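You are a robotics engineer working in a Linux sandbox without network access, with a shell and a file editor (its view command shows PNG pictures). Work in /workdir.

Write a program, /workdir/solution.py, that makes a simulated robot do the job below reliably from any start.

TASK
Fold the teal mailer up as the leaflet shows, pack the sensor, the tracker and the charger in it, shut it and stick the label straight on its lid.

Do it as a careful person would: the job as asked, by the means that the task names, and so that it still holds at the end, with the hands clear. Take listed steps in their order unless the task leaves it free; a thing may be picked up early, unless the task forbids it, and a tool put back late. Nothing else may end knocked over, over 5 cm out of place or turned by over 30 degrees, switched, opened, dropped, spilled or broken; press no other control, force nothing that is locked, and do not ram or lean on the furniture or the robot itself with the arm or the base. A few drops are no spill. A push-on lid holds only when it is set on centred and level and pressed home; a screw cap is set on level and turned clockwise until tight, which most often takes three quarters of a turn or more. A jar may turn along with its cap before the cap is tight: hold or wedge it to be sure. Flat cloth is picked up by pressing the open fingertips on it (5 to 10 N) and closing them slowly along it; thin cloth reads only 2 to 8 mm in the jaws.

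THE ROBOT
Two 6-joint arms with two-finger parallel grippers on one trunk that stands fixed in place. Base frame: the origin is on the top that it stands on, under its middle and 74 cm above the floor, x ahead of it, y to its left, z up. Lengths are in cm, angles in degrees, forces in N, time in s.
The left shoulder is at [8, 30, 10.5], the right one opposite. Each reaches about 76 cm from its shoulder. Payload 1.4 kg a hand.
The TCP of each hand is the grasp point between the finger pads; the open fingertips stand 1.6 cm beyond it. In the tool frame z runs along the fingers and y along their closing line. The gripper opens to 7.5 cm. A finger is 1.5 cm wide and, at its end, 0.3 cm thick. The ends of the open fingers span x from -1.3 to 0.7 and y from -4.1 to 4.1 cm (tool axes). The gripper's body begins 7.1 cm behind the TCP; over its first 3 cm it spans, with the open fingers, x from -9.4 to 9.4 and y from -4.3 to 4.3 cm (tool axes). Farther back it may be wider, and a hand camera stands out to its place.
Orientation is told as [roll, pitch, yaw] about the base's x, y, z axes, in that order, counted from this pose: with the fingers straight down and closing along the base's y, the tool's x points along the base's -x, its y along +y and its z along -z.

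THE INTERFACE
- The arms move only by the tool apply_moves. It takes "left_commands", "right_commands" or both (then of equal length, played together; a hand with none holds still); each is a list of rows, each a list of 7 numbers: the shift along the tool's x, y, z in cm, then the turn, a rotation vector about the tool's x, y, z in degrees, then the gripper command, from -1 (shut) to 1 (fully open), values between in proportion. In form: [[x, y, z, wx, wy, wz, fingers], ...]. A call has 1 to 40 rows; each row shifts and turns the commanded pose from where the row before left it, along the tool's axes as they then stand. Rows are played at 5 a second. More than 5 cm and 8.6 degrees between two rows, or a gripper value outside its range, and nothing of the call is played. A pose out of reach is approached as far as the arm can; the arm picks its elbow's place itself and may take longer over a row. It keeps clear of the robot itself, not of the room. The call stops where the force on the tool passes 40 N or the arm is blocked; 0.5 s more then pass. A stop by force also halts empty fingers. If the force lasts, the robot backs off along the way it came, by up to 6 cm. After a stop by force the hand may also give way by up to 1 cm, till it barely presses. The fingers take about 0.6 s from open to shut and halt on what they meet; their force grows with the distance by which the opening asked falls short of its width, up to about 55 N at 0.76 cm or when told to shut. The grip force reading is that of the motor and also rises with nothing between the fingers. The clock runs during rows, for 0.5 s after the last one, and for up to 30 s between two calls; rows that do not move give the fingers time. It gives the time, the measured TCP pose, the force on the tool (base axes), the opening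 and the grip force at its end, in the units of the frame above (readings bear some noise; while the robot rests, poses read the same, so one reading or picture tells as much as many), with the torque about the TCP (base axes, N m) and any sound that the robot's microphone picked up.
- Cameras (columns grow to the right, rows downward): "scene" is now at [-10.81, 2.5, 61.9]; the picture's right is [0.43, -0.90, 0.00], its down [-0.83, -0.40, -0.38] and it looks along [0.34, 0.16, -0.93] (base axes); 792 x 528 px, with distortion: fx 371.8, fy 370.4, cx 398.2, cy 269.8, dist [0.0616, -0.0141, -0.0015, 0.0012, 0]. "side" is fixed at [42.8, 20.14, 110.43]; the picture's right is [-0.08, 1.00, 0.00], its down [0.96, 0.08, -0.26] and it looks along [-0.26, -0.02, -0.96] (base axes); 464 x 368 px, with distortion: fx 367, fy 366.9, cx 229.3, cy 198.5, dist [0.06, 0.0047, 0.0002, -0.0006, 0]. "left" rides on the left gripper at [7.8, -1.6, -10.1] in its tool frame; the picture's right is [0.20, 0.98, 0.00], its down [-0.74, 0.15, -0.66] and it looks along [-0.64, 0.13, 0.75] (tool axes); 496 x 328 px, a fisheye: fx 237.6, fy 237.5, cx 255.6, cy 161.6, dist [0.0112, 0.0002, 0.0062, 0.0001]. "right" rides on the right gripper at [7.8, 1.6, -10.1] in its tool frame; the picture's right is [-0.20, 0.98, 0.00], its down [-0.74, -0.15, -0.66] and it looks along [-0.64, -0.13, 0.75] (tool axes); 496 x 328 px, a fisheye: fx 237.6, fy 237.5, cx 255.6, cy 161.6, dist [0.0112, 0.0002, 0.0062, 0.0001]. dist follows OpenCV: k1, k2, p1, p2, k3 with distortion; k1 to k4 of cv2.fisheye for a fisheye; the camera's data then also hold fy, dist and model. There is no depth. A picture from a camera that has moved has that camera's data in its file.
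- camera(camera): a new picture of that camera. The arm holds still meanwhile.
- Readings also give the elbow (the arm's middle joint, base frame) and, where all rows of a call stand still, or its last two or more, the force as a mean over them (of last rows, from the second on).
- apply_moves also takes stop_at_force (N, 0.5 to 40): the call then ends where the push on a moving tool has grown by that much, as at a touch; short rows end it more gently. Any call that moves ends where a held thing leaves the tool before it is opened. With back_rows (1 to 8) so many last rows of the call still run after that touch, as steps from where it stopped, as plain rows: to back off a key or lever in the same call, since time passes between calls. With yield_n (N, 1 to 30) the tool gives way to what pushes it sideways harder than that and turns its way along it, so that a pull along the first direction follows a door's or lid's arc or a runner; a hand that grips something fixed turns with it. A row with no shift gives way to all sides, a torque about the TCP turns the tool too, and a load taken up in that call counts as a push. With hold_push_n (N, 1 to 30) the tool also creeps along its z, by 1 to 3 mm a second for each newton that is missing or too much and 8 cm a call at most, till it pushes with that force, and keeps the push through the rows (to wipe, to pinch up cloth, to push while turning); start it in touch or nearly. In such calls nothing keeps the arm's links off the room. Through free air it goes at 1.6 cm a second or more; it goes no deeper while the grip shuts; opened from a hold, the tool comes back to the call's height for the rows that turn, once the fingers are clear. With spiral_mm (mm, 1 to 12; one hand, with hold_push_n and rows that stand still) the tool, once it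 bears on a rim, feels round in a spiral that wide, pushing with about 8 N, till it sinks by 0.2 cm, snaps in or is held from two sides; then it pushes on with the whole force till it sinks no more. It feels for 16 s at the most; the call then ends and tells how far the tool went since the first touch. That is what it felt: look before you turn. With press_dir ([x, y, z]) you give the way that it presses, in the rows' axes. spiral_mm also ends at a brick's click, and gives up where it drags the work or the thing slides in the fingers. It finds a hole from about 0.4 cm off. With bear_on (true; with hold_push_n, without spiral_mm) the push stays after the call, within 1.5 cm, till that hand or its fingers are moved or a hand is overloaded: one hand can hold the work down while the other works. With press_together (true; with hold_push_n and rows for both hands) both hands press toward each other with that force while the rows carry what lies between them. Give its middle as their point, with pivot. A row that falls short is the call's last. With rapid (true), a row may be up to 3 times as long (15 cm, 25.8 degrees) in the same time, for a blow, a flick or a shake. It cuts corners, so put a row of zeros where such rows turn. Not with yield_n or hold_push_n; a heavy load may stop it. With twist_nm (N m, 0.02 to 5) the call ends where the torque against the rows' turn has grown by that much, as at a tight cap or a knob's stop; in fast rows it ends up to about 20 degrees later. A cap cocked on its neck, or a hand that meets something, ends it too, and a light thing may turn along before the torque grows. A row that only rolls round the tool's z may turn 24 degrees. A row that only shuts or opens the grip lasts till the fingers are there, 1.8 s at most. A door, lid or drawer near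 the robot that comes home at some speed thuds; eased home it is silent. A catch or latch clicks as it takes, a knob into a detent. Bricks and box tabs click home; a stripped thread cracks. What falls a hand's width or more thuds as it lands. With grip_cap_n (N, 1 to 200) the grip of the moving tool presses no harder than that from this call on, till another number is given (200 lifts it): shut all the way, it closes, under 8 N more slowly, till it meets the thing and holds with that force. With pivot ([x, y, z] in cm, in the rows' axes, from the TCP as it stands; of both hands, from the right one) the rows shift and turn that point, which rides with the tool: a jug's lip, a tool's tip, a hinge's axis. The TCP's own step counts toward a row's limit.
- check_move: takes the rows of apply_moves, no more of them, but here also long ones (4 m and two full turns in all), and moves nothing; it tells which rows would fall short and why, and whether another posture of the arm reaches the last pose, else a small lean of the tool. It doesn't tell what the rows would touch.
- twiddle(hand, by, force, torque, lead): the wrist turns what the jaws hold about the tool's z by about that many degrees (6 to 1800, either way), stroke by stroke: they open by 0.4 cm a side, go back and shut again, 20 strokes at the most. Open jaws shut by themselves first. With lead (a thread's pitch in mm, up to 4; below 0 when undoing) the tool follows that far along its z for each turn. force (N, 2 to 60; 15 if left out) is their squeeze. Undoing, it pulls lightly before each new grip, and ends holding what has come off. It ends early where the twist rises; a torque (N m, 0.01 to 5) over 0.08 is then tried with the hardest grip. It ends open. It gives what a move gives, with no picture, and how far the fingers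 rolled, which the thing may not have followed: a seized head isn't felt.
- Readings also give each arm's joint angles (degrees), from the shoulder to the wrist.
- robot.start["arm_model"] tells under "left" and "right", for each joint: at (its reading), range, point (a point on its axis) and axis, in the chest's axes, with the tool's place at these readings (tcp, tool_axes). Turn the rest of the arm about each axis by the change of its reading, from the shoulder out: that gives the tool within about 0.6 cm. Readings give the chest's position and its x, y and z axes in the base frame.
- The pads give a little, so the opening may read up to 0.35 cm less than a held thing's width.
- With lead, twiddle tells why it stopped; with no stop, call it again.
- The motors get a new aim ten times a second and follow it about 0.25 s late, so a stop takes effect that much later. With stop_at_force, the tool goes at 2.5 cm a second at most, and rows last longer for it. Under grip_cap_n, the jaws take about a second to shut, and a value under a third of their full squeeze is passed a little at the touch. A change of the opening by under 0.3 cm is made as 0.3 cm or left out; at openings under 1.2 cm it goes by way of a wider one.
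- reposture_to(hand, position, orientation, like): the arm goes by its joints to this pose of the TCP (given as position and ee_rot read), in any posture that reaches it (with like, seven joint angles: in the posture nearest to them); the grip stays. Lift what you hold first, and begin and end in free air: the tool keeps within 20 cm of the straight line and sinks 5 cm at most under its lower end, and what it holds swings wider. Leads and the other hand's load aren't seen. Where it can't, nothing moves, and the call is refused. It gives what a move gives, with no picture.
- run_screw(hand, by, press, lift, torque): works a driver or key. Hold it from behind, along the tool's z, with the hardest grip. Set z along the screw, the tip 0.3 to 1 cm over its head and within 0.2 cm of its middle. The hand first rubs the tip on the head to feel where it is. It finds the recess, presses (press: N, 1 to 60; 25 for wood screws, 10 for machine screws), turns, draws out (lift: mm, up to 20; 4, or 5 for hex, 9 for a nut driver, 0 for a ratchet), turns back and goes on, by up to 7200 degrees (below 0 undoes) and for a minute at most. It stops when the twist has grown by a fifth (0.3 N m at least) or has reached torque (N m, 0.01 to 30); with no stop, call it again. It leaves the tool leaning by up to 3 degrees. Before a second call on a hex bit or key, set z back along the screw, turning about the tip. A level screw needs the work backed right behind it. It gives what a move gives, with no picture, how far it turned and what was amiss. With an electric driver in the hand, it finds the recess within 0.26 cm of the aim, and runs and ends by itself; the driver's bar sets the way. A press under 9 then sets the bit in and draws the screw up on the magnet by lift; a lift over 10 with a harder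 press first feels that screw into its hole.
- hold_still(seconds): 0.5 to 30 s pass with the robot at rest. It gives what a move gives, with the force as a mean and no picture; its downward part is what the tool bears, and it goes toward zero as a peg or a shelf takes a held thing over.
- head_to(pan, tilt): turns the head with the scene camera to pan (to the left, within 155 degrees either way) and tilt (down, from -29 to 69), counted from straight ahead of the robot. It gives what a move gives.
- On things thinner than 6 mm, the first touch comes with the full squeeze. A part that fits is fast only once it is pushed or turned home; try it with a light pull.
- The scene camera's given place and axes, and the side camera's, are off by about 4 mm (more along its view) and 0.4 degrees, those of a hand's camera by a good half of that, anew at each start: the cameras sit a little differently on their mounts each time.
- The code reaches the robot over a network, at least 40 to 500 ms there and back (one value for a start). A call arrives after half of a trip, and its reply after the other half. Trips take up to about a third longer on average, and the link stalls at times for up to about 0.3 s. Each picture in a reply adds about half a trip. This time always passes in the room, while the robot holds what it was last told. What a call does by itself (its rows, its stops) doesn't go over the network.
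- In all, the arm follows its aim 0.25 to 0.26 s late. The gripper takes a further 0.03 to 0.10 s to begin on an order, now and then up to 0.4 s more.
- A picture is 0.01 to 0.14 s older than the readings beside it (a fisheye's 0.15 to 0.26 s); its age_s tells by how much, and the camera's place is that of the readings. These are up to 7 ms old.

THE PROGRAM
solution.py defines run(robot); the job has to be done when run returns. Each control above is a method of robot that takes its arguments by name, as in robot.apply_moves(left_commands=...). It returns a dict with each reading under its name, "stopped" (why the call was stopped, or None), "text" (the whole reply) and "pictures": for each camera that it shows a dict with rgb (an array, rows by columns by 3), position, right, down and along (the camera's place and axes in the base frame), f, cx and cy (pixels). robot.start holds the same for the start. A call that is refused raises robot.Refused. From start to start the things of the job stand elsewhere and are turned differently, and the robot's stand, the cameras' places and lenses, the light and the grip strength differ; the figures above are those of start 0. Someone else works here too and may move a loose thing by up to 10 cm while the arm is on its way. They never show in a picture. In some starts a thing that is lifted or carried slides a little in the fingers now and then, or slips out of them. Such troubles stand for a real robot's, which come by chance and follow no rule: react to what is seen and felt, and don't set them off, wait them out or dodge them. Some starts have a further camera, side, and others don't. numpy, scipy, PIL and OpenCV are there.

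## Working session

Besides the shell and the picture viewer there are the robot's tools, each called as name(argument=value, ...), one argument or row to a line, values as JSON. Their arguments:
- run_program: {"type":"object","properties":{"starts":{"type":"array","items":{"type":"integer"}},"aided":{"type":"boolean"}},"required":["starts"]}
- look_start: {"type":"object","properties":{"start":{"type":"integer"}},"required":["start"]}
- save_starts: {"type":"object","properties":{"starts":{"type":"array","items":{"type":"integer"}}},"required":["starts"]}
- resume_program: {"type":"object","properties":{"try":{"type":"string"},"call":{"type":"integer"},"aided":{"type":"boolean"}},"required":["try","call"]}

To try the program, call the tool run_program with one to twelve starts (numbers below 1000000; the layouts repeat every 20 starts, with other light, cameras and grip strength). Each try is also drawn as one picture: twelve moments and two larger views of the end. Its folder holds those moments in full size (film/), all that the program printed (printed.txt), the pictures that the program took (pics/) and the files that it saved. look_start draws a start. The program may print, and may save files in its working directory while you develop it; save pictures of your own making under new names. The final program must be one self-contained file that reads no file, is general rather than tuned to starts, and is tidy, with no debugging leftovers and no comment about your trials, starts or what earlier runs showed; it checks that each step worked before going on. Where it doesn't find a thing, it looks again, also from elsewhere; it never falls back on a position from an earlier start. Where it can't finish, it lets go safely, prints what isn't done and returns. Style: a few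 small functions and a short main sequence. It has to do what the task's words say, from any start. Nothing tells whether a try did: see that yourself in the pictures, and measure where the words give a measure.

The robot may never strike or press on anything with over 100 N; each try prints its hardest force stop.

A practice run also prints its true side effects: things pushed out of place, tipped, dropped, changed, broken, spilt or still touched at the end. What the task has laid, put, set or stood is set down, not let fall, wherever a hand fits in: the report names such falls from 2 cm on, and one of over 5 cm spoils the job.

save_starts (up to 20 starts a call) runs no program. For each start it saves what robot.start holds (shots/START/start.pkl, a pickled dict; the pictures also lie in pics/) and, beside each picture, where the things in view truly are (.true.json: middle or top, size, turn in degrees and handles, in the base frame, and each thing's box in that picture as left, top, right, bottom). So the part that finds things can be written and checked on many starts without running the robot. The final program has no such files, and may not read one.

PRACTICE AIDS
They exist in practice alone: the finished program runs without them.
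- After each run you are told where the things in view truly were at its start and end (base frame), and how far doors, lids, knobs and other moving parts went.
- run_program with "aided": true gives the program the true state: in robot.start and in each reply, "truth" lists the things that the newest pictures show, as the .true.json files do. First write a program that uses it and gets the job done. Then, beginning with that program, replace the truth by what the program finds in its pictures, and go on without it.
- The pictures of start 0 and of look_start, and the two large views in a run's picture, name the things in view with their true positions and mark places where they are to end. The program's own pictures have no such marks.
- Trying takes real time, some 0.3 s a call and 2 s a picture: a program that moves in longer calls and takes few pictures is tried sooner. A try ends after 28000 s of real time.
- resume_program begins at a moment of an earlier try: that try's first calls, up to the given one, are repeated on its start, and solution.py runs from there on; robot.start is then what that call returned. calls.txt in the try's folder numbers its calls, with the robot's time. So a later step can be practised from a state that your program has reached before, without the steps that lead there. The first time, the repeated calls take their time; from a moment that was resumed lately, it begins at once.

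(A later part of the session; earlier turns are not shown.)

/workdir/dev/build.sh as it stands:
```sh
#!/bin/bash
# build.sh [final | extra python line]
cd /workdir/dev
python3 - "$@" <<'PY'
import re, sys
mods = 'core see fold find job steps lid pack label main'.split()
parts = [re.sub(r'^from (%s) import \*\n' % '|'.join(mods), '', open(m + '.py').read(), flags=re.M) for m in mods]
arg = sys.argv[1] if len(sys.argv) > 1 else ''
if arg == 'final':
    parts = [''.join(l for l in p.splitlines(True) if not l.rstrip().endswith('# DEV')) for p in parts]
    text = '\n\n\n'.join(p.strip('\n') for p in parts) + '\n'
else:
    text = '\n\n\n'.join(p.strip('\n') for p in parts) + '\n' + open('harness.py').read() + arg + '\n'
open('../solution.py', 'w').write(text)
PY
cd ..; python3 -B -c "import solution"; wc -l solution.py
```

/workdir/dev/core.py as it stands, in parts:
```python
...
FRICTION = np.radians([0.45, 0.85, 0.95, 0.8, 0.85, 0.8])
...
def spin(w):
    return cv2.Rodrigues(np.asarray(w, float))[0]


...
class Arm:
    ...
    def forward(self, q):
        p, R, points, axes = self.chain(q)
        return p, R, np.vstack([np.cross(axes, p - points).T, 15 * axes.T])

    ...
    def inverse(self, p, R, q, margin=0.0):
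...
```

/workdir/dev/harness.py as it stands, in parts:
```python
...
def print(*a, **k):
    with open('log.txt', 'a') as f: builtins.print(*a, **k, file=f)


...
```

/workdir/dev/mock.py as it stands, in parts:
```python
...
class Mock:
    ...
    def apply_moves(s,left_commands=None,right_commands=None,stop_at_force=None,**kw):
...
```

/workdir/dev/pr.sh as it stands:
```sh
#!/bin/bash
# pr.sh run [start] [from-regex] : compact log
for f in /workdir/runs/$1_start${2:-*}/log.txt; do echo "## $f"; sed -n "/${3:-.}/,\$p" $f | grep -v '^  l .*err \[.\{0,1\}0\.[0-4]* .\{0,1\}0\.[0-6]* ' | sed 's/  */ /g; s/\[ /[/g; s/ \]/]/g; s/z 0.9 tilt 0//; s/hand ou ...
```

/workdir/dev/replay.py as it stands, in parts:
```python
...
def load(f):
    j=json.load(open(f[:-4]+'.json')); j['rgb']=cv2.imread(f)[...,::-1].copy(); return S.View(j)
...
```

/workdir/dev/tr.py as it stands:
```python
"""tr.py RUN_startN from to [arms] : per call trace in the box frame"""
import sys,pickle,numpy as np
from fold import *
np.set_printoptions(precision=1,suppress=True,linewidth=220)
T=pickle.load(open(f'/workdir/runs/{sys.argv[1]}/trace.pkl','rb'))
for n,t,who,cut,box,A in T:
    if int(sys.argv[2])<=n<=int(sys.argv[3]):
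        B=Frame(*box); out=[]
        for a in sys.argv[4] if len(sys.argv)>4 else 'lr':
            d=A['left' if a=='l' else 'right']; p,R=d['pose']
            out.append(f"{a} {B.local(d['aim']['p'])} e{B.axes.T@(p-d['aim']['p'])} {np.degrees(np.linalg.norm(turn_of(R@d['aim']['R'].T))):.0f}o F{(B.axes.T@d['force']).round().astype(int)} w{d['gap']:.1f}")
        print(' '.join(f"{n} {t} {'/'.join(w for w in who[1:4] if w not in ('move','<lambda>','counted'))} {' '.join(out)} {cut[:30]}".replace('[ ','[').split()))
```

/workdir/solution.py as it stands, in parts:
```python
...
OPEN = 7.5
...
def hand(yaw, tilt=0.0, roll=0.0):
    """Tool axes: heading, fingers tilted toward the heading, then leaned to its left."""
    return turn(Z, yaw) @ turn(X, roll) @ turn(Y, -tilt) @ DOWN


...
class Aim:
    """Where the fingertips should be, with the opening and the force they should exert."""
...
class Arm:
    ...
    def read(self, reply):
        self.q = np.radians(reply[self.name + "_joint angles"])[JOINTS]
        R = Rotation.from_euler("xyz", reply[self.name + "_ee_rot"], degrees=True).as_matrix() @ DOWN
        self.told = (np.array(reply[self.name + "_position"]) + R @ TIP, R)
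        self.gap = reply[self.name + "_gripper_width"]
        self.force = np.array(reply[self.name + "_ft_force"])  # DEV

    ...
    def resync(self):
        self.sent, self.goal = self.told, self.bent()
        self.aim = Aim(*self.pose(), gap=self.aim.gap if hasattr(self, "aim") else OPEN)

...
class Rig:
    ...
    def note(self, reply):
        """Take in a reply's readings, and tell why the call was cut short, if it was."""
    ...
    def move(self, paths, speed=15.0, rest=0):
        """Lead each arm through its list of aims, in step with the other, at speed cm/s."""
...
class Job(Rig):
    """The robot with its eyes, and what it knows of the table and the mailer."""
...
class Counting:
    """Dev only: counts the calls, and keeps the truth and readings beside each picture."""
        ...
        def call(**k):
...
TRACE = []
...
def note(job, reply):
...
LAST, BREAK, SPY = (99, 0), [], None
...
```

```bash
cd /workdir; dev/pr.sh 047 11 | head -50; cd dev; python3 tr.py 047_start11 128 200 | head -70
```

```text
## /workdir/runs/047_start11/log.txt
resumed /workdir/runs/046_start11/ck_2_1.mark
grip right 0 [0. 0.34 -0.94] 6 6
 pinch 0.22
 139 260.9 r aim [28.6 -7.6 3.] err [-0.6 -0.9 0.] [-2. 1. -0.] F [-1. 1. 2.] w 0.22
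 L 142 266.9 [2.2] [29.4 -3.3 -100.4] err [-0. -0.2 -0.4] front 91/88 fe+ -11/-17 fe- -17/-17
 T 148 move raise_back <lambda> box [29.4 -3.1 -100.] z 0.1 tilt 0 front 70 fe+ -17 fe- -15
 T 150 move raise_back <lambda> box [29.4 -3.3 -101.] z 0.4 tilt 3 front 73 back 29 lid 7 fe+ -17 fe- -14
 T 152 move guide overbend box [29.4 -3.3 -101.] z 0.4 tilt 3 front 73 back 31 lid 8 fe+ -17 fe- -14
 T 154 move guide overbend box [29. -3.4 -99.] z 0.3 tilt 1 front 70 back 38 lid 7 fe+ -17 fe- -14
 T 156 move guide overbend box [29. -3.5 -99.] z 0.9 tilt 8 front 76 back 38 lid 4 fe+ -17 fe- -14
 T 158 move guide overbend box [29. -3.7 -99.] z 1.7 tilt 16 front 84 back 35 lid 4 fe+ -17 outer- 3 fe- -13
 T 160 move guide overbend box [28.9 -3.9 -99.] z 2.2 tilt 22 front 89 back 33 lid 4 fe+ -17 outer- 4 fe- -13
 T 162 move guide overbend box [28.9 -4.2 -99.] z 2.7 tilt 27 front 93 back 34 lid 4 fe+ -17 outer- 4 fe- -13
 T 164 move guide overbend box [28.9 -4.2 -99.] z 2.6 tilt 26 front 93 back 42 lid 2 fe+ -17 outer- 5 fe- -13
 T 166 move guide overbend box [28.9 -4.3 -99.] z 2.7 tilt 28 front 94 back 36 fe+ -17 outer- 5 fe- -13
 T 168 move guide overbend box [28.9 -4.4 -99.] z 3.0 tilt 31 front 96 back 32 lid 2 fe+ -17 outer- 5 fe- -12
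 T 170 move guide overbend box [28.9 -4.5 -99.] z 3.0 tilt 31 front 97 back 31 lid 2 fe+ -17 outer- 5 fe- -12
 T 172 move guide overbend box [28.9 -4.5 -99.] z 3.0 tilt 31 front 97 back 31 lid 2 fe+ -17 outer- 5 fe- -12
 T 174 move guide overbend box [28.9 -4.5 -99.] z 3.0 tilt 31 front 97 back 31 lid 2 fe+ -17 outer- 5 fe- -12
 T 176 move guide overbend box [28.9 -4.5 -99.] z 3.0 tilt 31 front 97 back 30 lid 2 fe+ -17 outer- 5 fe- -12
 arc 25/6.0 34/5.8 53/4.7 76/4.6 94/4.4 119/4.3 143/4.0 -173/3.7 -174/3.9 -172/3.8 -172/3.8 -172/3.8 -172/3.8 -171/3.8
 178 310.8 l aim [1.3 2.7 5.2] is [-1.9 0.4 0.] rot 13 F [-11. -7. 15.] w 0.0
 L 182 321.8 [107.9, 6.1, 36.5, 6.1] [29.7 -3.8 -99.7] err [0.6 -0.4 0.3] tilt 16 front 91/72 fe+ -4/-17 fe- -14/-12 back -4/16 lid 5/1 be+ -4/0? be- -14/0
 AGAIN 2 the back wall does not stand
 arc 23/5.6 34/5.4 53/5.0 71/4.5 94/4.5 116/4.4 141/4.0 -170/2.3 -170/2.3 -169/2.3 -168/2.3 -168/2.3 -165/2.3 -167/2.3
 203 366.3 l aim [1.7 1. 5.2] is [-3.4 0.6 0.1] rot 15 F [-21. 2. 20.] w 0.0
 L 207 377.4 [4.9, 3.5, 3.9, 2.1] [28.9 -4.6 -101.9] err [-0.2 -0.2 0.1] front 74/73 fe+ -19/-17 fe- -11/-12 back 34/32 lid 1/2 be+ 2/0? be- 1/-1?
 AGAIN 3 the back wall does not stand
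grip right 0 [0. 0.17 -0.98] 1 1
 pinch 0.22
 220 397.7 r aim [28.6 -7.6 3.] err [-0.7 -0.9 0.2] [-2. 1. -0.] F [1. -1. 2.] w 0.22
 L 223 403.7 [256.2, 392.6, 27.2, 27.6] [33.7 -14.8 -77.8] err [1.2 -0.9 0.2] tilt 29 front 97/77 fe+ 13/-17 fe- -6/-12 back -9/29? lid 9/2? be+ -6/0? be- -17/-0?
 AGAIN 2 the mailer could not be put in place
grip right 0 [0. 0.17 -0.98] 2 2
 l 227 412.4 [27.1, 27.1, 27.1, 27.2] [33.6 -14.7 -77.7] err [1.1 -0.8 0.3] tilt 29
 pinch 0.0
Starting this step again: the card is not between the fingers.
 L 234 425.0 [27.2, 28.0, 26.9, 27.6] [33.2 -13.7 -80.5] err [1.1 -0.9 0.5] tilt 28 front 108/86 fe+ 2/-17 fe- -7/-12 back -10/28? lid 11/2? be+ -6/0? be- -21/-0?
 AGAIN 3 the mailer could not be put in place
grip right 0 [0. 0.17 -0.98] 2 2
 l 238 433.5 [25.9, 25.9, 25.6, 25.6] [33.3 -13.7 -80.5] err [1.2 -0.9 0.5] tilt 28
 pinch 0.0
Starting this step again: the card is not between the fingers.
 L 245 445.9 [25.3, 26.0, 25.4, 25.7] [33.1 -10.3 -82.3] err [1.3 -0.8 0.7] tilt 29 front 110/87 fe+ -12/-17 fe- -9/-12 back -11/29? lid 12/0 be+ -7/0? be- -23/0?
 AGAIN 4 the mailer could not be put in place
grip right 0 [0. 0.17 -0.98] 1 1
 l 249 454.3 [19.9, 19.9, 20.0, 19.9] [33.1 -10.3 -82.3] err [1.3 -0.8 0.7] tilt 29
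 pinch 0.0
Starting this step again: the card is not between the fingers.
128 244.9 travel/hover l [5.9 20.6 13. ] e[0.2 -0.3 0.3] 1o F[-4 -1 -3] w7.5 r [5.6 -0. 9. ] e[-0.9 -0.4 -1.4] 3o F[-5 -8 -3] w5.5
129 245.9 settle/travel l [5.9 20.6 13. ] e[0.2 -0.3 0.3] 1o F[-4 0 -3] w7.5 r [5.6 -0. 9. ] e[0.1 -0.2 -0.1] 1o F[-4 -4 -3] w5.5
131 247.7 pinch/carry l [5.9 20.6 13. ] e[0.3 -0.3 0.3] 1o F[-3 -1 -3] w7.5 r [5.7 -0. 3. ] e[-0.4 -1.1 -2.2] 4o F[7 10 1] w5.5
132 248.7 settle/pinch l [5.9 20.6 13. ] e[0.3 -0.3 0.3] 1o F[-4 0 -3] w7.5 r [5.7 -0. 3. ] e[0.1 0.2 -0.4] 0o F[0 0 -3] w5.5
133 249.7 settle/pinch l [5.9 20.6 13. ] e[0.3 -0.3 0.3] 1o F[-3 0 -2] w7.5 r [5.7 -0. 3. ] e[-0.3 -0.4 -1. ] 2o F[7 9 1] w5.5
134 251.5 close_on_card/pinch l [5.9 20.6 13. ] e[0.3 -0.3 0.3] 1o F[-4 0 -2] w7.5 r [5.7 -0. 3. ] e[-0.3 -0.4 -1. ] 2o F[8 9 2] w0.2
135 256.1 carry/move_on l [5.9 20.6 13. ] e[0.3 -0.2 0.3] 1o F[-3 0 -2] w7.5 r [ 1. -20.9 6. ] e[-0.4 -0.2 0.7] 2o F[4 4 1] w0.2
136 257.5 carry/move_on l [-36.1 -2.9 13. ] e[0.2 0.4 0.4] 1o F[2 -3 -2] w7.5 r [5.6 -0. 3.6] e[0.4 -0.4 0.8] 1o F[0 1 3] w0.2
137 258.5 settle/carry l [-36.1 -2.9 13. ] e[0.2 0.4 0.4] 1o F[1 -3 -2] w7.5 r [5.6 -0. 3.6] e[1. -0.5 -0. ] 2o F[-1 -1 2] w0.2
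138 259.6 settle/carry l [-36.1 -2.9 13. ] e[0.2 0.4 0.4] 1o F[1 -2 -3] w7.5 r [5.6 -0. 3.6] e[1.1 -0.5 -0.2] 3o F[-1 -2 2] w0.2
139 260.9 carry/move_on l [-36.1 -2.9 13. ] e[0.2 0.4 0.4] 1o F[1 -2 -2] w7.5 r [5.6 -0. 3. ] e[1. -0.5 0. ] 3o F[-1 -1 2] w0.2
140 262.7 lift/carry l [-36.1 -2.9 13. ] e[0.2 0.4 0.4] 1o F[1 -3 -2] w7.5 r [5.6 -0. 9. ] e[0.1 0.1 0.1] 1o F[0 0 -2] w4.0
141 266.9 travel/aside l [-36.1 -2.9 13. ] e[0.2 0.4 0.4] 1o F[1 -3 -3] w7.5 r [30.9 8.9 13. ] e[0.6 -0.5 1.4] 3o F[-1 4 3] w4.0
143 271.9 travel/hover l [-33. 6. 5.] e[-0.1 0.8 1.2] 1o F[6 -6 0] w0.0 r [2.4 -1. 10.3] e[0.6 -0.2 -0.1] 2o F[5 -3 -2] w0.0
144 273.0 settle/travel l [-33. 6. 5.] e[-0.2 0.6 0.4] 1o F[1 -1 1] w0.0 r [2.4 -1. 10.3] e[0.6 -0. -0.1] 2o F[-4 3 2] w0.0
145 274.0 settle/travel l [-33. 6. 5.] e[-0.4 0.7 0.4] 2o F[-3 5 0] w0.0 r [2.4 -1. 10.3] e[0.7 -0.1 -0.1] 2o F[-5 4 2] w0.0
147 277.1 raise_back l [-33. 6. 5.] e[-0.4 0.6 0.3] 1o F[-1 3 -1] w0.0 r [2.4 -1. 0.3] e[2.1 -0.7 -0.4] 4o F[-3 -1 21] w0.0
149 284.1 raise_back l [-10.5 3. 3. ] e[-0.8 0.9 0. ] 2o F[-1 -6 2] w0.0 r [2.4 -1. 0.3] e[2.2 -0.7 -0.4] 3o F[-1 0 21] w0.0
151 285.5 guide/overbend l [-10.4 1. 2.8] e[-0.7 2. 0.3] 4o F[0 -2 2] w0.0 r [2.4 -1. 0.3] e[2.3 -0.7 -0.4] 3o F[-2 0 21] w0.0
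153 286.7 guide/overbend l [-9.3 -0.4 3.4] e[-1.2 2. 0.4] 4o F[-7 8 0] w0.0 r [2.4 -1. 0.3] e[2.5 -0.9 -0.4] 4o F[0 0 23] w0.0
155 287.8 guide/overbend l [-7.8 -0.8 4.2] e[-0.6 1.2 0.1] 3o F[-9 6 -1] w0.0 r [2.4 -1. 0.3] e[2.6 -0.9 -0.3] 4o F[1 -1 22] w0.0
157 289.0 guide/overbend l [-6.3 -0.4 5.2] e[-0.4 0.5 -0.1] 1o F[-2 -1 -4] w0.0 r [2.4 -1. 0.3] e[2.7 -0.9 -0.2] 4o F[2 1 24] w0.0
159 290.2 guide/overbend l [-4.7 0.2 5.6] e[-0.7 0.2 -0.6] 0o F[-5 -4 -3] w0.0 r [2.4 -1. 0.3] e[2.8 -0.9 -0.1] 4o F[1 0 25] w0.0
161 291.3 guide/overbend l [-2.8 0.6 5.5] e[-0.8 0.1 -1.1] 2o F[-4 -6 0] w0.0 r [2.4 -1. 0.3] e[2.8 -1. -0.1] 4o F[1 0 24] w0.0
163 292.3 guide/overbend l [-1.3 0.8 5.1] e[-1.1 -0.3 -2.1] 3o F[-9 -7 3] w0.0 r [2.4 -1. 0.3] e[2.8 -1. -0.1] 4o F[1 0 24] w0.0
165 293.3 guide/overbend l [-0.1 1.1 4.9] e[-1.9 -1. -4.7] 8o F[-9 -5 6] w0.0 r [2.4 -1. 0.3] e[2.9 -1. -0.1] 4o F[2 1 25] w0.0
167 294.4 guide/overbend l [1.5 1.7 5.1] e[-3.3 -1.3 -4.9] 11o F[-13 -7 9] w0.0 r [2.4 -1. 0.3] e[2.9 -1. -0.1] 4o F[3 0 25] w0.0
169 295.4 guide/overbend l [1.5 1.9 5.2] e[-3.4 -1.6 -5.1] 12o F[-12 -8 11] w0.0 r [2.4 -1. 0.3] e[2.9 -1. -0.1] 4o F[2 0 26] w0.0
171 296.3 guide/overbend l [1.5 2.1 5.2] e[-3.3 -1.7 -5.1] 12o F[-11 -8 15] w0.0 r [2.4 -1. 0.3] e[3. -1. -0.1] 4o F[2 0 25] w0.0
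173 297.3 guide/overbend l [1.4 2.3 5.2] e[-3.3 -1.9 -5.1] 12o F[-11 -8 14] w0.0 r [2.4 -1. 0.3] e[3. -1. -0.1] 4o F[2 0 26] w0.0
175 298.2 guide/overbend l [1.4 2.5 5.2] e[-3.2 -2.2 -5.1] 13o F[-11 -8 15] w0.0 r [2.4 -1. 0.3] e[3. -1. -0.] 4o F[2 0 24] w0.0
177 299.2 guide/overbend l [1.3 2.7 5.2] e[-3.2 -2.4 -5.2] 13o F[-11 -8 17] w0.0 r [2.4 -1. 0.3] e[3. -1. -0.] 4o F[1 0 24] w0.0
178 310.8 overbend/raise_back l [1.3 2.7 5.2] e[-3.3 -2.4 -5.2] 13o F[-11 -7 15] w0.0 r [2.4 -1. 0.3] e[3. -1. -0.] 4o F[2 0 25] w0.0
179 315.6 raise_back l [-26. 3. 5.] e[-0.7 0.5 -0.1] 2o F[3 -5 0] w0.0 r [2.4 -1. 0.3] e[2.7 -1. -0.4] 4o F[2 1 22] w0.0
180 317.4 lift/raise_back l [-26. 3. 5.] e[-0.7 0.5 -0. ] 2o F[4 -5 0] w0.0 r [2.4 -1. 8.3] e[0.6 0.3 0.1] 0o F[0 1 -3] w0.0
181 321.8 travel/aside l [-37.4 -3.2 13. ] e[0.1 0.2 -0.1] 0o F[0 -1 -4] w0.0 r [29.5 9.1 13. ] e[0.7 -0.9 1.4] 3o F[-2 5 3] w0.0
183 329.7 travel/hover l [-33. 6. 5.] e[-0.4 0.5 0.4] 2o F[5 -5 -1] w0.0 r [2.4 -1. 10.3] e[0.7 -0.4 0. ] 2o F[6 -3 -2] w0.0
184 330.7 settle/travel l [-33. 6. 5.] e[-0.2 0.4 0.3] 1o F[2 0 1] w0.0 r [2.4 -1. 10.3] e[0.8 -0.2 -0.1] 2o F[3 -5 -3] w0.0
185 331.8 settle/travel l [-33. 6. 5.] e[-0.2 0.4 0.4] 1o F[-2 2 0] w0.0 r [2.4 -1. 10.3] e[0.8 -0.2 -0.1] 2o F[-1 0 2] w0.0
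187 334.8 raise_back l [-33. 6. 5.] e[-0.2 0.4 0.4] 1o F[-1 2 1] w0.0 r [2.4 -1. 0.3] e[2.3 -0.9 -0.6] 4o F[-3 1 24] w0.0
188 341.6 raise_back l [-10.5 3. 3. ] e[-0.6 0.7 -0.1] 1o F[0 -6 1] w0.0 r [2.4 -1. 0.3] e[2.3 -0.9 -0.5] 4o F[-3 1 22] w0.0
189 342.8 guide/overbend l [-10.4 1. 2.8] e[-0.5 1.5 -0. ] 3o F[0 -4 0] w0.0 r [2.4 -1. 0.3] e[2.3 -0.9 -0.5] 4o F[-3 1 21] w0.0
190 343.8 guide/overbend l [-9.5 -0.1 3.6] e[-0.6 1.1 -0. ] 2o F[-4 4 -3] w0.0 r [2.4 -1. 0.3] e[2.3 -0.9 -0.5] 4o F[-1 0 22] w0.0
191 344.7 guide/overbend l [-8.3 -0.1 4.6] e[-0.4 0.6 0. ] 1o F[-2 -1 -3] w0.0 r [2.4 -1. 0.3] e[2.3 -0.9 -0.3] 4o F[-1 0 23] w0.0
192 345.7 guide/overbend l [-6.7 0.3 5.4] e[-0.4 0.2 -0.6] 1o F[-4 -1 -5] w0.0 r [2.4 -1. 0.3] e[2.4 -0.8 -0.2] 4o F[1 -1 24] w0.0
193 346.7 guide/overbend l [-4.8 0.6 5.9] e[-0.5 0.2 -0.9] 1o F[-3 -1 0] w0.0 r [2.4 -1. 0.3] e[2.5 -0.9 -0.1] 4o F[1 0 25] w0.0
194 347.7 guide/overbend l [-2.9 0.7 5.8] e[-0.8 0.1 -1.2] 2o F[-4 -6 0] w0.0 r [2.4 -1. 0.3] e[2.6 -0.9 -0. ] 4o F[1 0 24] w0.0
195 348.8 guide/overbend l [-1.4 0.9 5.3] e[-1.1 -0.4 -2.1] 4o F[-9 -7 3] w0.0 r [2.4 -1. 0.3] e[2.7 -0.9 -0.1] 4o F[1 0 24] w0.0
196 349.5 guide/overbend l [-0.1 1.2 5. ] e[-3.2 -0.6 -4.8] 10o F[-20 -6 10] w0.0 r [2.4 -1. 0.3] e[2.6 -0.9 -0.3] 4o F[1 0 25] w0.0
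197 350.6 guide/overbend l [1.6 1.4 5.2] e[-5. -0.7 -5. ] 12o F[-23 -9 15] w0.0 r [2.4 -1. 0.3] e[2.7 -0.9 -0.3] 4o F[2 1 24] w0.0
198 351.4 guide/overbend l [1.6 1.3 5.2] e[-5. -0.7 -5.1] 13o F[-21 2 16] w0.0 r [2.4 -1. 0.3] e[2.7 -0.9 -0.3] 4o F[2 1 24] w0.0
199 352.3 guide/overbend l [1.6 1.2 5.2] e[-5. -0.6 -5.1] 14o F[-20 3 17] w0.0 r [2.4 -1. 0.3] e[2.8 -1. -0.3] 5o F[1 1 25] w0.0
200 353.1 guide/overbend l [1.6 1.1 5.2] e[-5. -0.5 -5.1] 14o F[-22 4 18] w0.0 r [2.4 -1. 0.3] e[2.8 -1. -0.3] 5o F[2 1 24] w0.0
```

```bash
cd /workdir/dev; cat > tj.py <<'E'
import sys,pickle,numpy as np
np.set_printoptions(precision=1,suppress=True,linewidth=220,sign=' ',floatmode='fixed')
T=pickle.load(open(f'/workdir/runs/{sys.argv[1]}/trace.pkl','rb'))
D=np.degrees
for n,t,who,cut,box,A in T:
    d=A[sys.argv[4]]
    if int(sys.argv[2])<=n<=int(sys.argv[3]) and d['cmd'] is not None:
        print(n,who[2][:6].ljust(6),D(d['q']).round().astype(int),'w',''.join('+' if w>.9 else '-' if w<-.9 else '0' for w in d['way']),'tr',D(d['trim']),'c-q',D(d['cmd']-d['q']),'e',D(d['bent']-d['goal']))
E
python3 tj.py 047_start11 128 147 right; python3 tj.py 047_start11 179 187 right;  python3 tj.py 047_start11 143 153 left
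```

```text
128 travel [ 58  54  32  80  78 -36] w ++-+-- tr [-0.3  1.1 -1.1  0.1 -1.1 -0.3] c-q [-0.5  0.9 -3.0 -0.3 -2.4 -1.5] e [ 0.7  1.1  0.9  1.2  0.4  0.4]
129 settle [ 57  54  29  80  77 -36] w ------ tr [-0.6  0.6 -1.1 -0.5 -1.1 -0.7] c-q [-1.0 -1.5  0.0 -2.8 -2.3 -1.4] e [-0.1  1.2 -2.1  1.5  0.3 -0.0]
131 pinch  [ 57  50  55  61  77 -36] w --+--- tr [-0.6  0.6 -1.1 -0.5 -1.1 -0.7] c-q [-0.9 -2.2 -1.3 -2.0 -2.3 -1.2] e [-0.2  2.0  1.1  0.7  0.3 -0.2]
132 settle [ 57  49  53  61  77 -36] w +----+ tr [-0.5 -1.1 -1.1 -1.1 -1.1 -0.5] c-q [-0.1 -3.2 -0.9 -2.4 -2.1  0.3] e [ 0.1  1.2 -1.2  0.5  0.1 -0.0]
133 settle [ 57  49  54  61  77 -36] w +-+--+ tr [-0.6 -1.1 -0.5 -1.1 -1.1 -0.5] c-q [-0.2 -2.9 -0.1 -2.3 -2.1  0.1] e [ 0.1  0.9  0.5  0.4  0.1  0.2]
134 close_ [ 57  49  55  60  77 -36] w +-+--+ tr [-0.6 -1.1 -0.5 -1.1 -1.1 -0.5] c-q [-0.2 -2.8 -0.2 -2.2 -2.1  0.1] e [ 0.1  0.8  0.6  0.3  0.1  0.2]
135 carry  [  49    5  108   57  105   52] w +-++++ tr [-0.6 -1.1 -0.5 -1.1 -1.1 -0.5] c-q [-0.6 -2.0  2.3 -3.4 -0.5  1.3] e [ 0.5  0.0 -1.9  3.1  0.2 -1.0]
136 carry  [  49    5  113   52  106   54] w +++-++ tr [-0.6 -1.1 -0.5 -1.1 -1.1 -0.5] c-q [-0.7  0.4  1.6 -5.0 -0.9 -0.6] e [ 0.6 -0.7 -1.1  3.1  0.6  0.9]
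137 settle [  48    6  114   51  105   53] w -++--- tr [-0.9 -0.5  0.6 -1.1 -1.1 -0.9] c-q [-1.3  0.5  1.5 -4.4 -2.4 -2.0] e [-0.0 -0.2  0.1  2.4  0.4  0.3]
138 settle [  48    6  114   51  105   53] w -++--- tr [-0.9 -0.3  0.6 -1.1 -1.1 -1.1] c-q [-1.3  0.4  1.4 -4.4 -2.4 -2.1] e [-0.0  0.1  0.1  2.4  0.4  0.2]
139 carry  [  48    6  115   50  105   53] w -++--- tr [-0.9 -0.3  0.6 -1.1 -1.1 -1.1] c-q [-1.3  0.6  1.7 -4.7 -2.4 -2.1] e [-0.0 -0.1 -0.1  2.7  0.4  0.2]
140 lift   [  48    5  102   62  105   52] w ---+-- tr [-0.9 -0.3  0.6 -1.1 -1.1 -1.1] c-q [-1.3 -2.2  1.0 -1.6 -2.4 -1.5] e [-0.0  1.1 -1.4  1.3  0.4 -0.4]
141 travel [ -8  -2  97  74  89 -12] w --++-- tr [-0.9 -0.3  0.6 -1.1 -1.1 -1.1] c-q [-1.9 -0.0  3.4 -3.0 -4.8 -2.3] e [ 0.6 -1.1 -1.9  2.7  2.8  0.4]
143 travel [ 39   9  96  67  82  45] w ++---+ tr [-0.9 -0.3  0.6 -1.1 -1.1 -1.1] c-q [-0.8 -0.0  0.3 -3.9 -3.3 -0.1] e [ 0.4  0.6 -0.7  1.9  1.3 -0.3]
144 settle [ 39   9  96  67  82  46] w --+--+ tr [-1.1 -0.6  0.9 -1.1 -1.1 -0.9] c-q [-1.5 -1.9  2.5 -3.7 -3.3 -0.8] e [ 0.0  0.5 -0.6  1.7  1.3  0.7]
145 settle [ 39   9  96  67  82  46] w --+--- tr [-1.1 -1.0  1.1 -1.1 -1.1 -1.1] c-q [-1.5 -2.1  2.4 -3.7 -3.4 -2.3] e [ 0.0  0.3 -0.3  1.7  1.4  0.3]
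147 raise_ [  38   12  116   45   82   45] w -++--- tr [-1.1 -1.0  1.1 -1.1 -1.1 -1.1] c-q [-0.8  5.2  3.5 -3.2  2.7 -1.9] e [-0.7 -1.1  2.1  2.3  1.5 -1.0]
179 raise_ [  37   12  117   46   81   44] w -++--- tr [-1.1 -1.0  1.1 -1.1 -1.1 -1.1] c-q [-0.0  5.3  3.1 -4.2  3.7 -1.1] e [-1.5 -1.2  2.5  3.3  0.5 -1.8]
180 lift   [  38    8  101   61   81   44] w ---+-- tr [-1.1 -1.0  1.1 -1.1 -1.1 -1.1] c-q [-0.5 -1.3 -0.1 -0.7 -2.0 -0.7] e [-1.0 -0.5  0.3  0.4  0.0 -1.3]
181 travel [ -8  -3  98  74  90 -12] w --+++- tr [-1.1 -1.0  1.1 -1.1 -1.1 -1.1] c-q [-2.0  0.1  3.3 -3.1 -3.2 -2.3] e [ 0.5 -2.0 -1.2  2.8  2.9  0.4]
183 travel [ 38   9  96  67  82  44] w ++---+ tr [-1.1 -1.0  1.1 -1.1 -1.1 -1.1] c-q [-1.0  0.1  0.3 -3.8 -3.4 -0.2] e [ 0.3 -0.3 -0.1  1.8  1.4 -0.1]
184 settle [ 38   9  96  67  82  44] w -+---+ tr [-1.1 -0.8  1.1 -1.1 -1.1 -1.0] c-q [-1.6  0.0  0.4 -3.8 -3.4 -0.5] e [ 0.0  0.0 -0.2  1.8  1.4  0.3]
185 settle [ 38   9  96  67  82  44] w -++--- tr [-1.1 -0.8  1.1 -1.1 -1.1 -1.1] c-q [-1.6 -0.0  2.2 -3.8 -3.4 -2.1] e [ 0.0  0.0 -0.1  1.8  1.4  0.2]
187 raise_ [  37   13  116   46   82   43] w -++--- tr [-1.1 -0.8  1.1 -1.1 -1.1 -1.1] c-q [-0.7  5.0  3.5 -4.0  2.9 -1.9] e [-0.9 -0.7  2.0  2.8  1.3 -0.9]
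143 travel [-19  40  79  79  33 -25] w -+-+-- tr [ 0.6 -1.1  1.0  0.5 -1.1  0.2] c-q [-0.0  0.6  1.7  1.1 -1.5 -1.9] e [ 0.2 -0.9 -1.7  0.2 -0.5  1.3]
144 settle [-19  41  79  79  33 -26] w -++-+- tr [ 0.4 -0.3  1.1  0.4 -0.9 -1.1] c-q [-0.1  0.2  3.7 -0.7  0.5 -1.9] e [ 0.0  0.3 -1.6  0.3 -0.5 -0.0]
145 settle [-19  41  79  78  33 -26] w --+-+- tr [ 0.4 -0.4  1.1  0.1 -0.4 -1.1] c-q [ 0.1 -1.5  3.6 -0.6  1.0 -1.9] e [-0.2  0.2 -1.5 -0.1 -0.5 -0.0]
147 raise_ [-19  41  80  78  33 -26] w --+-+- tr [ 0.4 -0.4  1.1  0.1 -0.4 -1.1] c-q [ 0.1 -1.5  3.5 -0.6  0.9 -1.9] e [-0.2  0.2 -1.4 -0.1 -0.4 -0.0]
149 raise_ [  9  23 134 -18  26  43] w ++-++- tr [ 0.4 -0.4  1.1  0.1 -0.4 -1.1] c-q [ 2.1 -0.1  1.5  0.1  0.4 -0.3] e [-1.3  0.5 -1.3  0.8  0.1 -1.6]
151 guide  [  10   29  117   21   21   17] w ++-+-- tr [ 0.4 -0.4  1.1  0.1 -0.4 -1.1] c-q [ 2.0  0.2  1.7  4.1 -3.2 -2.8] e [-1.1 -0.0 -1.6 -3.2  1.0  1.2]
153 guide  [  11   25  120   21   22   18] w +-+-++ tr [ 0.4 -0.4  1.1  0.1 -0.4 -1.1] c-q [ 3.3 -2.3  4.5 -0.6 -1.1  1.7] e [-2.1  0.8 -2.6 -0.1 -0.3 -1.5]
```

```bash
cd /workdir; for s in 0 10 11 12 13 15 16 19 3 6 8 9; do echo "## $s: $(sed -n '1,/== 2.1/p' runs/046_start$s/log.txt | grep '  ! ' | grep -v 'stops so far' | awk '{print $2":"$4"-"$6$7}' | tr '\n' ' ')"; done; grep -rh -m1 -i "out of reach" runs/041*/*.txt runs/0[0-3]*/printed.txt runs/0[0-3]*/log.txt 2>/dev/null | awk '{print length($0), $0}' | sort -rn | head -3 | cut -c1-700
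```

```text
## 0: 
## 10: 73:stopped:-inrow 
## 11: 102:right-outof 
## 12: 117:right-outof 127:right-outof 
## 13: 94:right-outof 
## 15: 
## 16: 82:stopped:-inrow 
## 19: 
## 3: 
## 6: 
## 8: 72:stopped:-inrow 
## 9: 109:right-outof 
497 [] ['stopped', 'text', 'clock', 'left_position', 'left_ee_rot', 'left_ft_force', 'left_torque', 'left_gripper_width', 'left_gripper_force', 'left_joint angles', 'left_elbow', 'left hand out of reach, approached as far as the arm can', 'right_position', 'right_ee_rot', 'right_ft_force', 'right_torque', 'right_gripper_width', 'right_gripper_force', 'right_joint angles', 'right_elbow', "left joints allow a turn about the tool's z of", 'chest position', 'chest axes', 'head pan, tilt', 'pictures']
214 far 6.8 L [29.43, 38.99, 1.73] 25.6 R [45.0, -29.24, 11.89] {'right hand out of reach, approached as far as the arm can': 'row 2 (row 2: joint 4 at its end (1 is at the shoulder); short by 3.1 cm and 0.0 degrees)'}
133      ! 70 164.9 left hand out of reach, ap: row 2 (row 2: joint 5 at its end (1 is at the shoulder); short by 0.7 cm and 3.0 degrees)
```

```bash
cd /workdir/dev; cat off.py; cat > tk.py <<'E'
from off import *
import pickle,json
np.set_printoptions(precision=2,suppress=True,linewidth=220)
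T=pickle.load(open(f'/workdir/runs/{sys.argv[1]}/trace.pkl','rb'))
lo,hi=int(sys.argv[2]),int(sys.argv[3])
for arm in (L,R):
    rows=[A[arm.name] for n,t,who,cut,box,A in T if lo<=n<=hi and A[arm.name]['cmd'] is not None and not np.any(A[arm.name]['aim']['force']) and who[2] in ('travel','settle','lift') and A[arm.name]['aim']['p'][2]>4]
    def res(x):
        out=[]
        for d in rows:
            p,Rm,_=arm.forward(d['cmd']); S=spin(np.radians(x[3:6])); c=arm.tip
            z=arm.zero; arm.zero=np.zeros(6); q=arm.inverse(S@(p-c)+c+x[:3],S@Rm,d['cmd'])[0]
            out.append(np.degrees(q-d['q'])-d['way']*x[6:12])
        return np.array(out)
    f0=np.degrees(FRICTION)
    print(arm.name,len(rows),'before',res(np.r_[np.zeros(6),f0]).std(0),np.sqrt((res(np.r_[np.zeros(6),f0])**2).mean(0)))
    fit=least_squares(lambda x:res(x).ravel(),np.r_[np.zeros(6),f0],loss='soft_l1',f_scale=.5,diff_step=None,x_scale=1,jac=lambda x:np.stack([(res(x+e*.1).ravel()-res(x).ravel())/.1 for e in np.eye(12)],1),max_nfev=8)
    print('  T',fit.x[:6],'fric',fit.x[6:],'after',np.sqrt((res(fit.x)**2).mean(0)))
E
python3 tk.py 047_start11 128 330; python3 -c "
import pickle;s=pickle.load(open('/workdir/shots/11/start.pkl','rb'));print({k:s[k] for k in s if 'position' in k or 'rot' in k})"
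```

```text
import pickle,sys,json,glob
sys.path.insert(0,'/workdir/dev')
from core import *
from fold import *
np.set_printoptions(precision=2,suppress=True,linewidth=200)
ST=pickle.load(open('/workdir/shots/11/start.pkl','rb'))
L,R=Arm(ST,'left'),Arm(ST,'right')
def ik(arm,aim):
    q,e=arm.posture(aim); return np.degrees(q).round().astype(int),round(e,2)
def things(s):
    T={}
    for f in glob.glob(f'/workdir/shots/{s}/pics/*.true.json'):
        d=json.load(open(f))
        for t in (d if isinstance(d,list) else d.get('things',d.get('truth',[]))): T[t['name']]=t
    return T
left 71 before [0.28 0.27 0.31 0.19 0.24 0.16] [0.33 0.78 2.64 0.23 0.96 1.36]
  T [ 0.94  0.5   0.57  1.13 -0.96  1.  ] fric [0.32 0.7  0.58 0.86 1.   0.46] after [0.12 0.25 0.33 0.16 0.22 0.15]
right 53 before [0.33 0.86 0.87 0.73 0.91 0.37] [1.16 0.92 1.74 3.37 2.8  1.18]
  T [-0.89 -0.64  1.18 -3.75  0.99 -0.43] fric [0.31 0.97 1.   0.73 0.55 0.82] after [0.27 0.37 0.35 0.52 0.33 0.38]
{'left_position': [39.46, 29.35, 11.76], 'left_ee_rot': [-0.8, 1.2, 0.3], 'right_position': [39.81, -29.42, 12.13], 'right_ee_rot': [0.9, 1.1, 1.2], 'chest position': [-0.0, -0.01, 10.49]}
```

```bash
cd /workdir
cd dev; cat > sync_exp.py <<'E'

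def run(robot):
    robot = Counting(robot); job = Job(robot); job.has_side = False
    dice = np.random.default_rng(1)
    def wander(tag):
        a = job.robot.n + 1
        for k in range(7):
            job.move({arm: Aim(np.array([38, 28 * arm.side, 17]) + dice.uniform(-1, 1, 3) * (8, 10, 5), hand(*(dice.uniform(-1, 1, 3) * (35, 20, 20) + (0, 15, 0))), OPEN) for arm in job.arms}, 20, rest=2)
        print('PHASE', tag, a, job.robot.n)
    r = robot.check_move(left_commands=[[0, 0, 0, 0, 0, 0, 1]]); print(r)
    r = robot.check_move(left_commands=[[-80, 0, 0, 0, 0, 0, 1]]); print(r)
    wander('initial')
    print(robot.last['text'])
    for arm in job.arms:
        r = robot.last
        r = robot.reposture_to(hand=arm.name, position=r[arm.name + '_position'], orientation=r[arm.name + '_ee_rot'], like=r[arm.name + '_joint angles']); print(r['text'][:400], r['clock'])
        arm.resync(); a = arm.told; arm.read(r); print('moved by', arm.told[0] - a[0])
    wander('reposture')
    job.move({arm: Aim((55, 30 * arm.side, 20), hand(0, 10), OPEN) for arm in job.arms}, 20, rest=2)
    before = job.right.sent
    r = robot.apply_moves(right_commands=[[0, 0, -3, 0, 0, 0, 1]] * 10, left_commands=[[0, 0, -0.1, 0, 0, 0, 1]] * 10); print(r['text'])
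    job.right.read(r); job.left.read(r); job.right.resync()
    k = int(re.search(r'row (\d+)', r['text'])[1]); job.left.sent = (job.left.sent[0] - 0.1 * k * job.left.sent[1][:, 2], job.left.sent[1])
    print('before', before, 'told', job.right.told)
    wander('reach')
    r = robot.apply_moves(right_commands=[[0, 0, -1, 0, 0, 0, 1]] * 4, stop_at_force=0.5); print(r['text']); job.note(r)
    wander('stop')
    pickle.dump(TRACE, open('trace.pkl', 'wb'))
E
./build.sh; cat sync_exp.py >> ../solution.py
```

```text
1739 solution.py
```

run_program(
  starts=[11],
  aided=true,
)

```text
start 11: the program ran to its end; ended at 72 s after 35 calls; force stops 0; side effects: none; picture: runs/048_start11/film.png
truly, at the start (base frame, cm): teal mailer middle [25.8, 9.1, 0.2], turned 92.0 degrees; sensor middle [24.7, -21.1, 0.9], turned 88.0 degrees; teal mailer inside top [25.4, 9.1, 0.3], turned 92.0 degrees; tracker middle [13.4, -19.8, 0.9], turned 118.0 degrees; charger middle [1.3, -14.4, 0.9], turned 87.0 degrees; label middle [13.2, 53.2, 7.5], turned 119.0 degrees; teal mailer right front ear middle [34.1, 21.3, 0.2], turned to -0.0 degrees (shut 90.0, open 0.0); teal mailer right inner wall middle [25.3, 29.0, 0.2], turned to 0.0 degrees (shut 90.0, open 0.0); teal mailer right wall top middle [25.4, 25.6, 0.2], turned to 0.0 degrees (shut 90.0, open 0.0); teal mailer right outer wall middle [25.5, 22.1, 0.2], turned to -0.0 degrees (shut 90.0, open 0.0); teal mailer front wall middle [34.6, 9.3, 0.2], turned to -0.0 degrees (shut 90.0, open 0.0); teal mailer left inner wall middle [26.4, -10.8, 0.2], turned to 0.0 degrees (shut 90.0, open 0.0); teal mailer right back ear middle [16.8, 20.8, 0.2], turned to 0.0 degrees (shut 90.0, open 0.0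); teal mailer left wall top middle [26.3, -7.4, 0.2], turned to 0.0 degrees (shut 90.0, open 0.0); teal mailer left front ear middle [34.8, -2.6, 0.2], turned to -0.0 degrees (shut 90.0, open 0.0); teal mailer left outer wall middle [26.2, -3.9, 0.2], turned to -0.0 degrees (shut 90.0, open 0.0)
truly, at the end (base frame, cm): teal mailer middle [25.8, 9.1, 0.2], turned 92.0 degrees; sensor middle [24.7, -21.1, 0.9], turned 88.0 degrees; teal mailer inside top [25.4, 9.1, 0.3], turned 92.0 degrees; tracker middle [13.4, -19.8, 0.9], turned 118.0 degrees; charger middle [1.3, -14.4, 0.9], turned 87.0 degrees; label middle [13.2, 53.2, 7.5], turned 119.0 degrees; teal mailer right front ear middle [34.1, 21.3, 0.2], turned to -0.0 degrees (shut 90.0, open 0.0); teal mailer front wall middle [34.6, 9.3, 0.2], turned to -0.0 degrees (shut 90.0, open 0.0); teal mailer right outer wall middle [25.5, 22.1, 0.2], turned to -0.0 degrees (shut 90.0, open 0.0); teal mailer right wall top middle [25.4, 25.6, 0.2], turned to 0.0 degrees (shut 90.0, open 0.0); teal mailer right inner wall middle [25.3, 29.0, 0.2], turned to 0.0 degrees (shut 90.0, open 0.0); teal mailer right back ear middle [16.8, 20.8, 0.2], turned to 0.0 degrees (shut 90.0, open 0.0); teal mailer left inner wall middle [26.4, -10.8, 0.2], turned to 0.0 degrees (shut 90.0, open 0.0); teal mailer back wall middle [17.0, 8.8, 0.2], turned to -0.0 degrees (shut 90.0, open 0.0); teal mailer left front ear middle [34.8, -2.6, 0.2], turned to -0.0 degrees (shut 90.0, open 0.0); teal mailer left wall top middle [26.3, -7.4, 0.2], turned to 0.0 degrees (shut 90.0, open 0.0)
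truly, parts that move: teal mailer right front ear turns from 90 (shut) to 0 (open) degrees: -0 at the start, -0 to -0 on the way, -0 at the end; teal mailer right inner wall turns from 90 (shut) to 0 (open) degrees: 0 at the start, 0 to 0 on the way, 0 at the end; teal mailer right wall top turns from 90 (shut) to 0 (open) degrees: 0 at the start, 0 to 0 on the way, 0 at the end; teal mailer right outer wall turns from 90 (shut) to 0 (open) degrees: -0 at the start, -0 to -0 on the way, -0 at the end; teal mailer front wall turns from 90 (shut) to 0 (open) degrees: -0 at the start, -0 to -0 on the way, -0 at the end; teal mailer left inner wall turns from 90 (shut) to 0 (open) degrees: 0 at the start, 0 to 0 on the way, 0 at the end; teal mailer right back ear turns from 90 (shut) to 0 (open) degrees: 0 at the start, 0 to 0 on the way, 0 at the end; teal mailer left wall top turns from 90 (shut) to 0 (open) degrees: 0 at the start, 0 to 0 on the way, 0 at the end
```

```bash
cd /workdir; cut -c1-420 runs/048_start11/log.txt | grep -v -E '^(left|right)_(torque|gripper|elbow|joint|ft)|^chest|^head'; cd dev; sed -i "s/ and who\[2\] in ('travel','settle','lift')/ and who[2] in ('travel','settle','lift','wander')/" tk.py; grep PHASE ../runs/048_start11/log.txt | while read a tag lo hi; do echo $tag; python3 tk.py 048_start11 $lo $hi; done
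```

```text
{'stopped': None, 'text': 'every row is in reach', 'every row is in reach': '', 'truth': [{'name': 'teal mailer', 'centre': [25.8, 9.1, 0.2], 'size': [19.6, 11.3, 0.3], 'yaw': 92.0, 'tilt': 0, 'foot_top_z': [0.0, 0.3]}, {'name': 'sensor', 'centre': [24.7, -21.1, 0.9], 'size': [7.0, 4.5, 1.8], 'yaw': 88.0, 'tilt': 0, 'foot_top_z': [0.0, 1.8]}, {'name': 'teal mailer inside', 'top': [25.4, 9.1, 0.3], 'size': [15.2, 8.6]
{'stopped': None, 'text': 'left hand would fall short: row 1 (row 1: joint 4 at its end (1 is at the shoulder); short by 74.7 cm and 0.0 degrees; no clear posture reaches the last pose from here)', 'left hand would fall short': 'row 1 (row 1: joint 4 at its end (1 is at the shoulder); short by 74.7 cm and 0.0 degrees; no clear posture reaches the last pose from here)', 'truth': [{'name': 'teal mailer', 'centre': [25.
     ? IK left 1.3 [  6.  30.  54.  86. 109. -12.]
     ? IK left 2.1 [ -3.   3.  83.  86. 102.  15.]
     ? IK left 0.8 [ 25. -10.  99.  64. 102.  39.]
     ? IK right 2.5 [ 13.   3.  80.  86.  91. -19.]
     ? IK right 1.7 [ 23.  22.  61.  83. 115.  35.]
PHASE initial 3 9
clock: 16.6
left_position: [43.61, 26.58, 19.25]
left_ee_rot: [18.1, -21.2, -39.8]
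left_mean force: [-4.41, 0.11, -3.12]
right_position: [42.63, -19.62, 20.17]
right_ee_rot: [-12.2, -25.5, -12.4]
right_mean force: [-5.91, -3.72, -4.82]
left joints allow a turn about the tool's z of: [90.0, -150.0]
right joints allow a turn about the tool's z of: [80.0, -160.0]
clock: 17.4
left_position: [43.59, 26.58, 19.25]
left_ee_rot: [18.2, -21.1, -39.9]
right_position: [42.64, -19.61, 20.18]
right_ee_rot: [-12.2, -25.6, -12.5]
moved by [-0.02  0.   -0.  ]
clock: 18.2
left_position: [43.59, 26.58, 19.25]
left_ee_rot: [18.2, -21.1, -39.9]
right_position: [42.63, -19.65, 20.2]
right_ee_rot: [-12.2, -25.6, -12.5]
 18.2
moved by [ 0.   -0.03  0.03]
     ? IK left 2.0 [13. 25. 52. 86. 81. -8.]
     ? IK right 0.7 [-8. 23. 65. 86. 95. 27.]
     ? IK left 0.6 [ -2. -14. 106.  67.  92.  14.]
     ? IK right 1.0 [ 13.  23.  55.  86. 108.  20.]
     ? IK left 0.6 [  3.  27.  51.  86. 112.  15.]
     ? IK right 3.1 [ -1.  31.  54.  86.  82. -24.]
     ? IK right 2.4 [ 0. 11. 80. 74. 76. 17.]
PHASE reposture 12 18
     ? IK left 4.6 [ 0. 45. 20. 86. 90.  0.]
     ? IK right 4.6 [-0. 45. 20. 86. 90. -0.]
     ! 20 37.6 right hand out of reach, a: row 1 (row 1: joint 4 at its end (1 is at the shoulder); short by 2.0 cm and 0.0 degrees)
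clock: 37.6
left_position: [53.72, 30.27, 20.11]
left_ee_rot: [-0.1, -25.4, 0.1]
right_position: [53.48, -29.92, 22.36]
right_ee_rot: [-0.2, -28.6, 0.2]
right hand out of reach, approached as far as the arm can: row 1 (row 1: joint 4 at its end (1 is at the shoulder); short by 2.0 cm and 0.0 degrees)
left joints allow a turn about the tool's z of: [120.0, -120.0]
right joints allow a turn about the tool's z of: [120.0, -120.0]
before (array([ 54.84, -30.26,  19.7 ]), array([[-0.89, -0.01,  0.46],
       [-0.02,  1.  , -0.01],
       [-0.46, -0.02, -0.89]])) told (array([ 54.38, -29.92,  21.03]), array([[-0.88, -0.  ,  0.48],
       [-0.  ,  1.  , -0.  ],
       [-0.48, -0.  , -0.88]]))
     ? IK left 2.9 [-21.  -2.  87.  80.  76. -28.]
     ? IK left 0.6 [-3. 27. 64. 86. 81. 26.]
     ? IK left 3.8 [ 25.   1.  86.  86. 106.  27.]
     ? IK left 2.7 [ 30.   3.  95.  80. 112.  30.]
PHASE reach 21 27
     ! 28 54.2 stopped: stopped in row 2 (right hand): the force on the tool changed by as much as was asked; the 
clock: 54.2
left_position: [31.53, 25.52, 14.5]
left_ee_rot: [-9.5, -5.1, 8.1]
right_position: [33.34, -36.06, 20.73]
right_ee_rot: [-20.3, -16.4, 17.4]
right joints allow a turn about the tool's z of: [150.0, -100.0]
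stopped in row 2 (right hand): the force on the tool changed by as much as was asked; the commanded pose now lies on the row's line, as far along as the tool got
     ? IK left 1.6 [ -9.  20.  76.  86.  75. -18.]
     ? IK left 0.3 [ 19.  10.  90.  59. 105.  50.]
     ? IK right 2.2 [ 24.  26.  63.  86. 103.   5.]
     ? IK right 2.2 [-0. 25. 52. 86. 93. 31.]
     ? IK left 3.8 [ 13.  14.  72.  86.  74. -16.]
PHASE stop 29 35
initial
left 7 before [0.13 0.25 0.27 0.59 0.27 0.18] [0.14 0.25 0.42 0.61 0.29 0.19]
  T [-0.08 -0.03 -0.12 -0.13  0.22 -0.06] fric [0.36 0.77 0.93 0.74 0.79 0.71] after [0.1  0.23 0.29 0.66 0.23 0.15]
right 7 before [0.15 0.26 0.22 0.16 0.31 0.16] [0.16 0.29 0.25 0.17 0.32 0.19]
  T [-0.05  0.02 -0.14 -0.01  0.27 -0.12] fric [0.38 0.87 0.99 0.86 1.02 0.91] after [0.15 0.25 0.14 0.13 0.17 0.09]
reposture
left 7 before [0.31 0.3  0.2  0.14 0.13 0.18] [0.31 0.32 0.24 0.17 0.13 0.18]
  T [-0.09  0.01  0.   -0.    0.11  0.04] fric [0.26 0.82 0.93 0.85 0.87 0.67] after [0.22 0.3  0.23 0.13 0.11 0.1 ]
right 7 before [0.24 0.21 0.2  0.15 0.2  0.17] [0.24 0.26 0.34 0.16 0.21 0.21]
  T [-0.08  0.02 -0.02  0.02  0.05 -0.12] fric [0.33 1.03 0.9  0.72 0.99 0.84] after [0.19 0.09 0.21 0.13 0.14 0.16]
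reach
left 7 before [0.23 0.77 0.91 0.87 0.17 0.15] [0.23 0.79 0.94 0.88 0.17 0.16]
  T [ 0.02 -0.03 -0.01 -0.03  0.03  0.13] fric [0.23 0.68 0.85 0.67 0.92 0.67] after [0.12 0.71 0.88 0.82 0.15 0.24]
right 7 before [0.28 0.18 0.53 0.33 0.44 0.25] [0.36 0.18 0.69 0.64 0.67 0.7 ]
  T [-0.47 -0.49 -0.35 -0.94  1.05  0.21] fric [0.5  0.71 0.99 0.88 0.9  0.72] after [0.18 0.11 0.24 0.21 0.22 0.19]
stop
left 7 before [0.19 0.22 0.17 0.17 0.22 0.15] [0.19 0.25 0.2  0.2  0.27 0.15]
  T [-0.1  -0.03 -0.12 -0.14  0.33  0.03] fric [0.27 0.94 0.87 0.76 0.96 0.77] after [0.06 0.19 0.13 0.16 0.18 0.16]
right 7 before [0.08 0.31 0.44 0.34 0.28 0.1 ] [0.13 0.32 0.46 0.67 0.28 0.15]
  T [ 0.37  0.    0.13  0.08 -0.69  0.08] fric [0.4  0.69 1.01 0.86 1.09 0.82] after [0.07 0.27 0.33 0.25 0.18 0.1 ]
```

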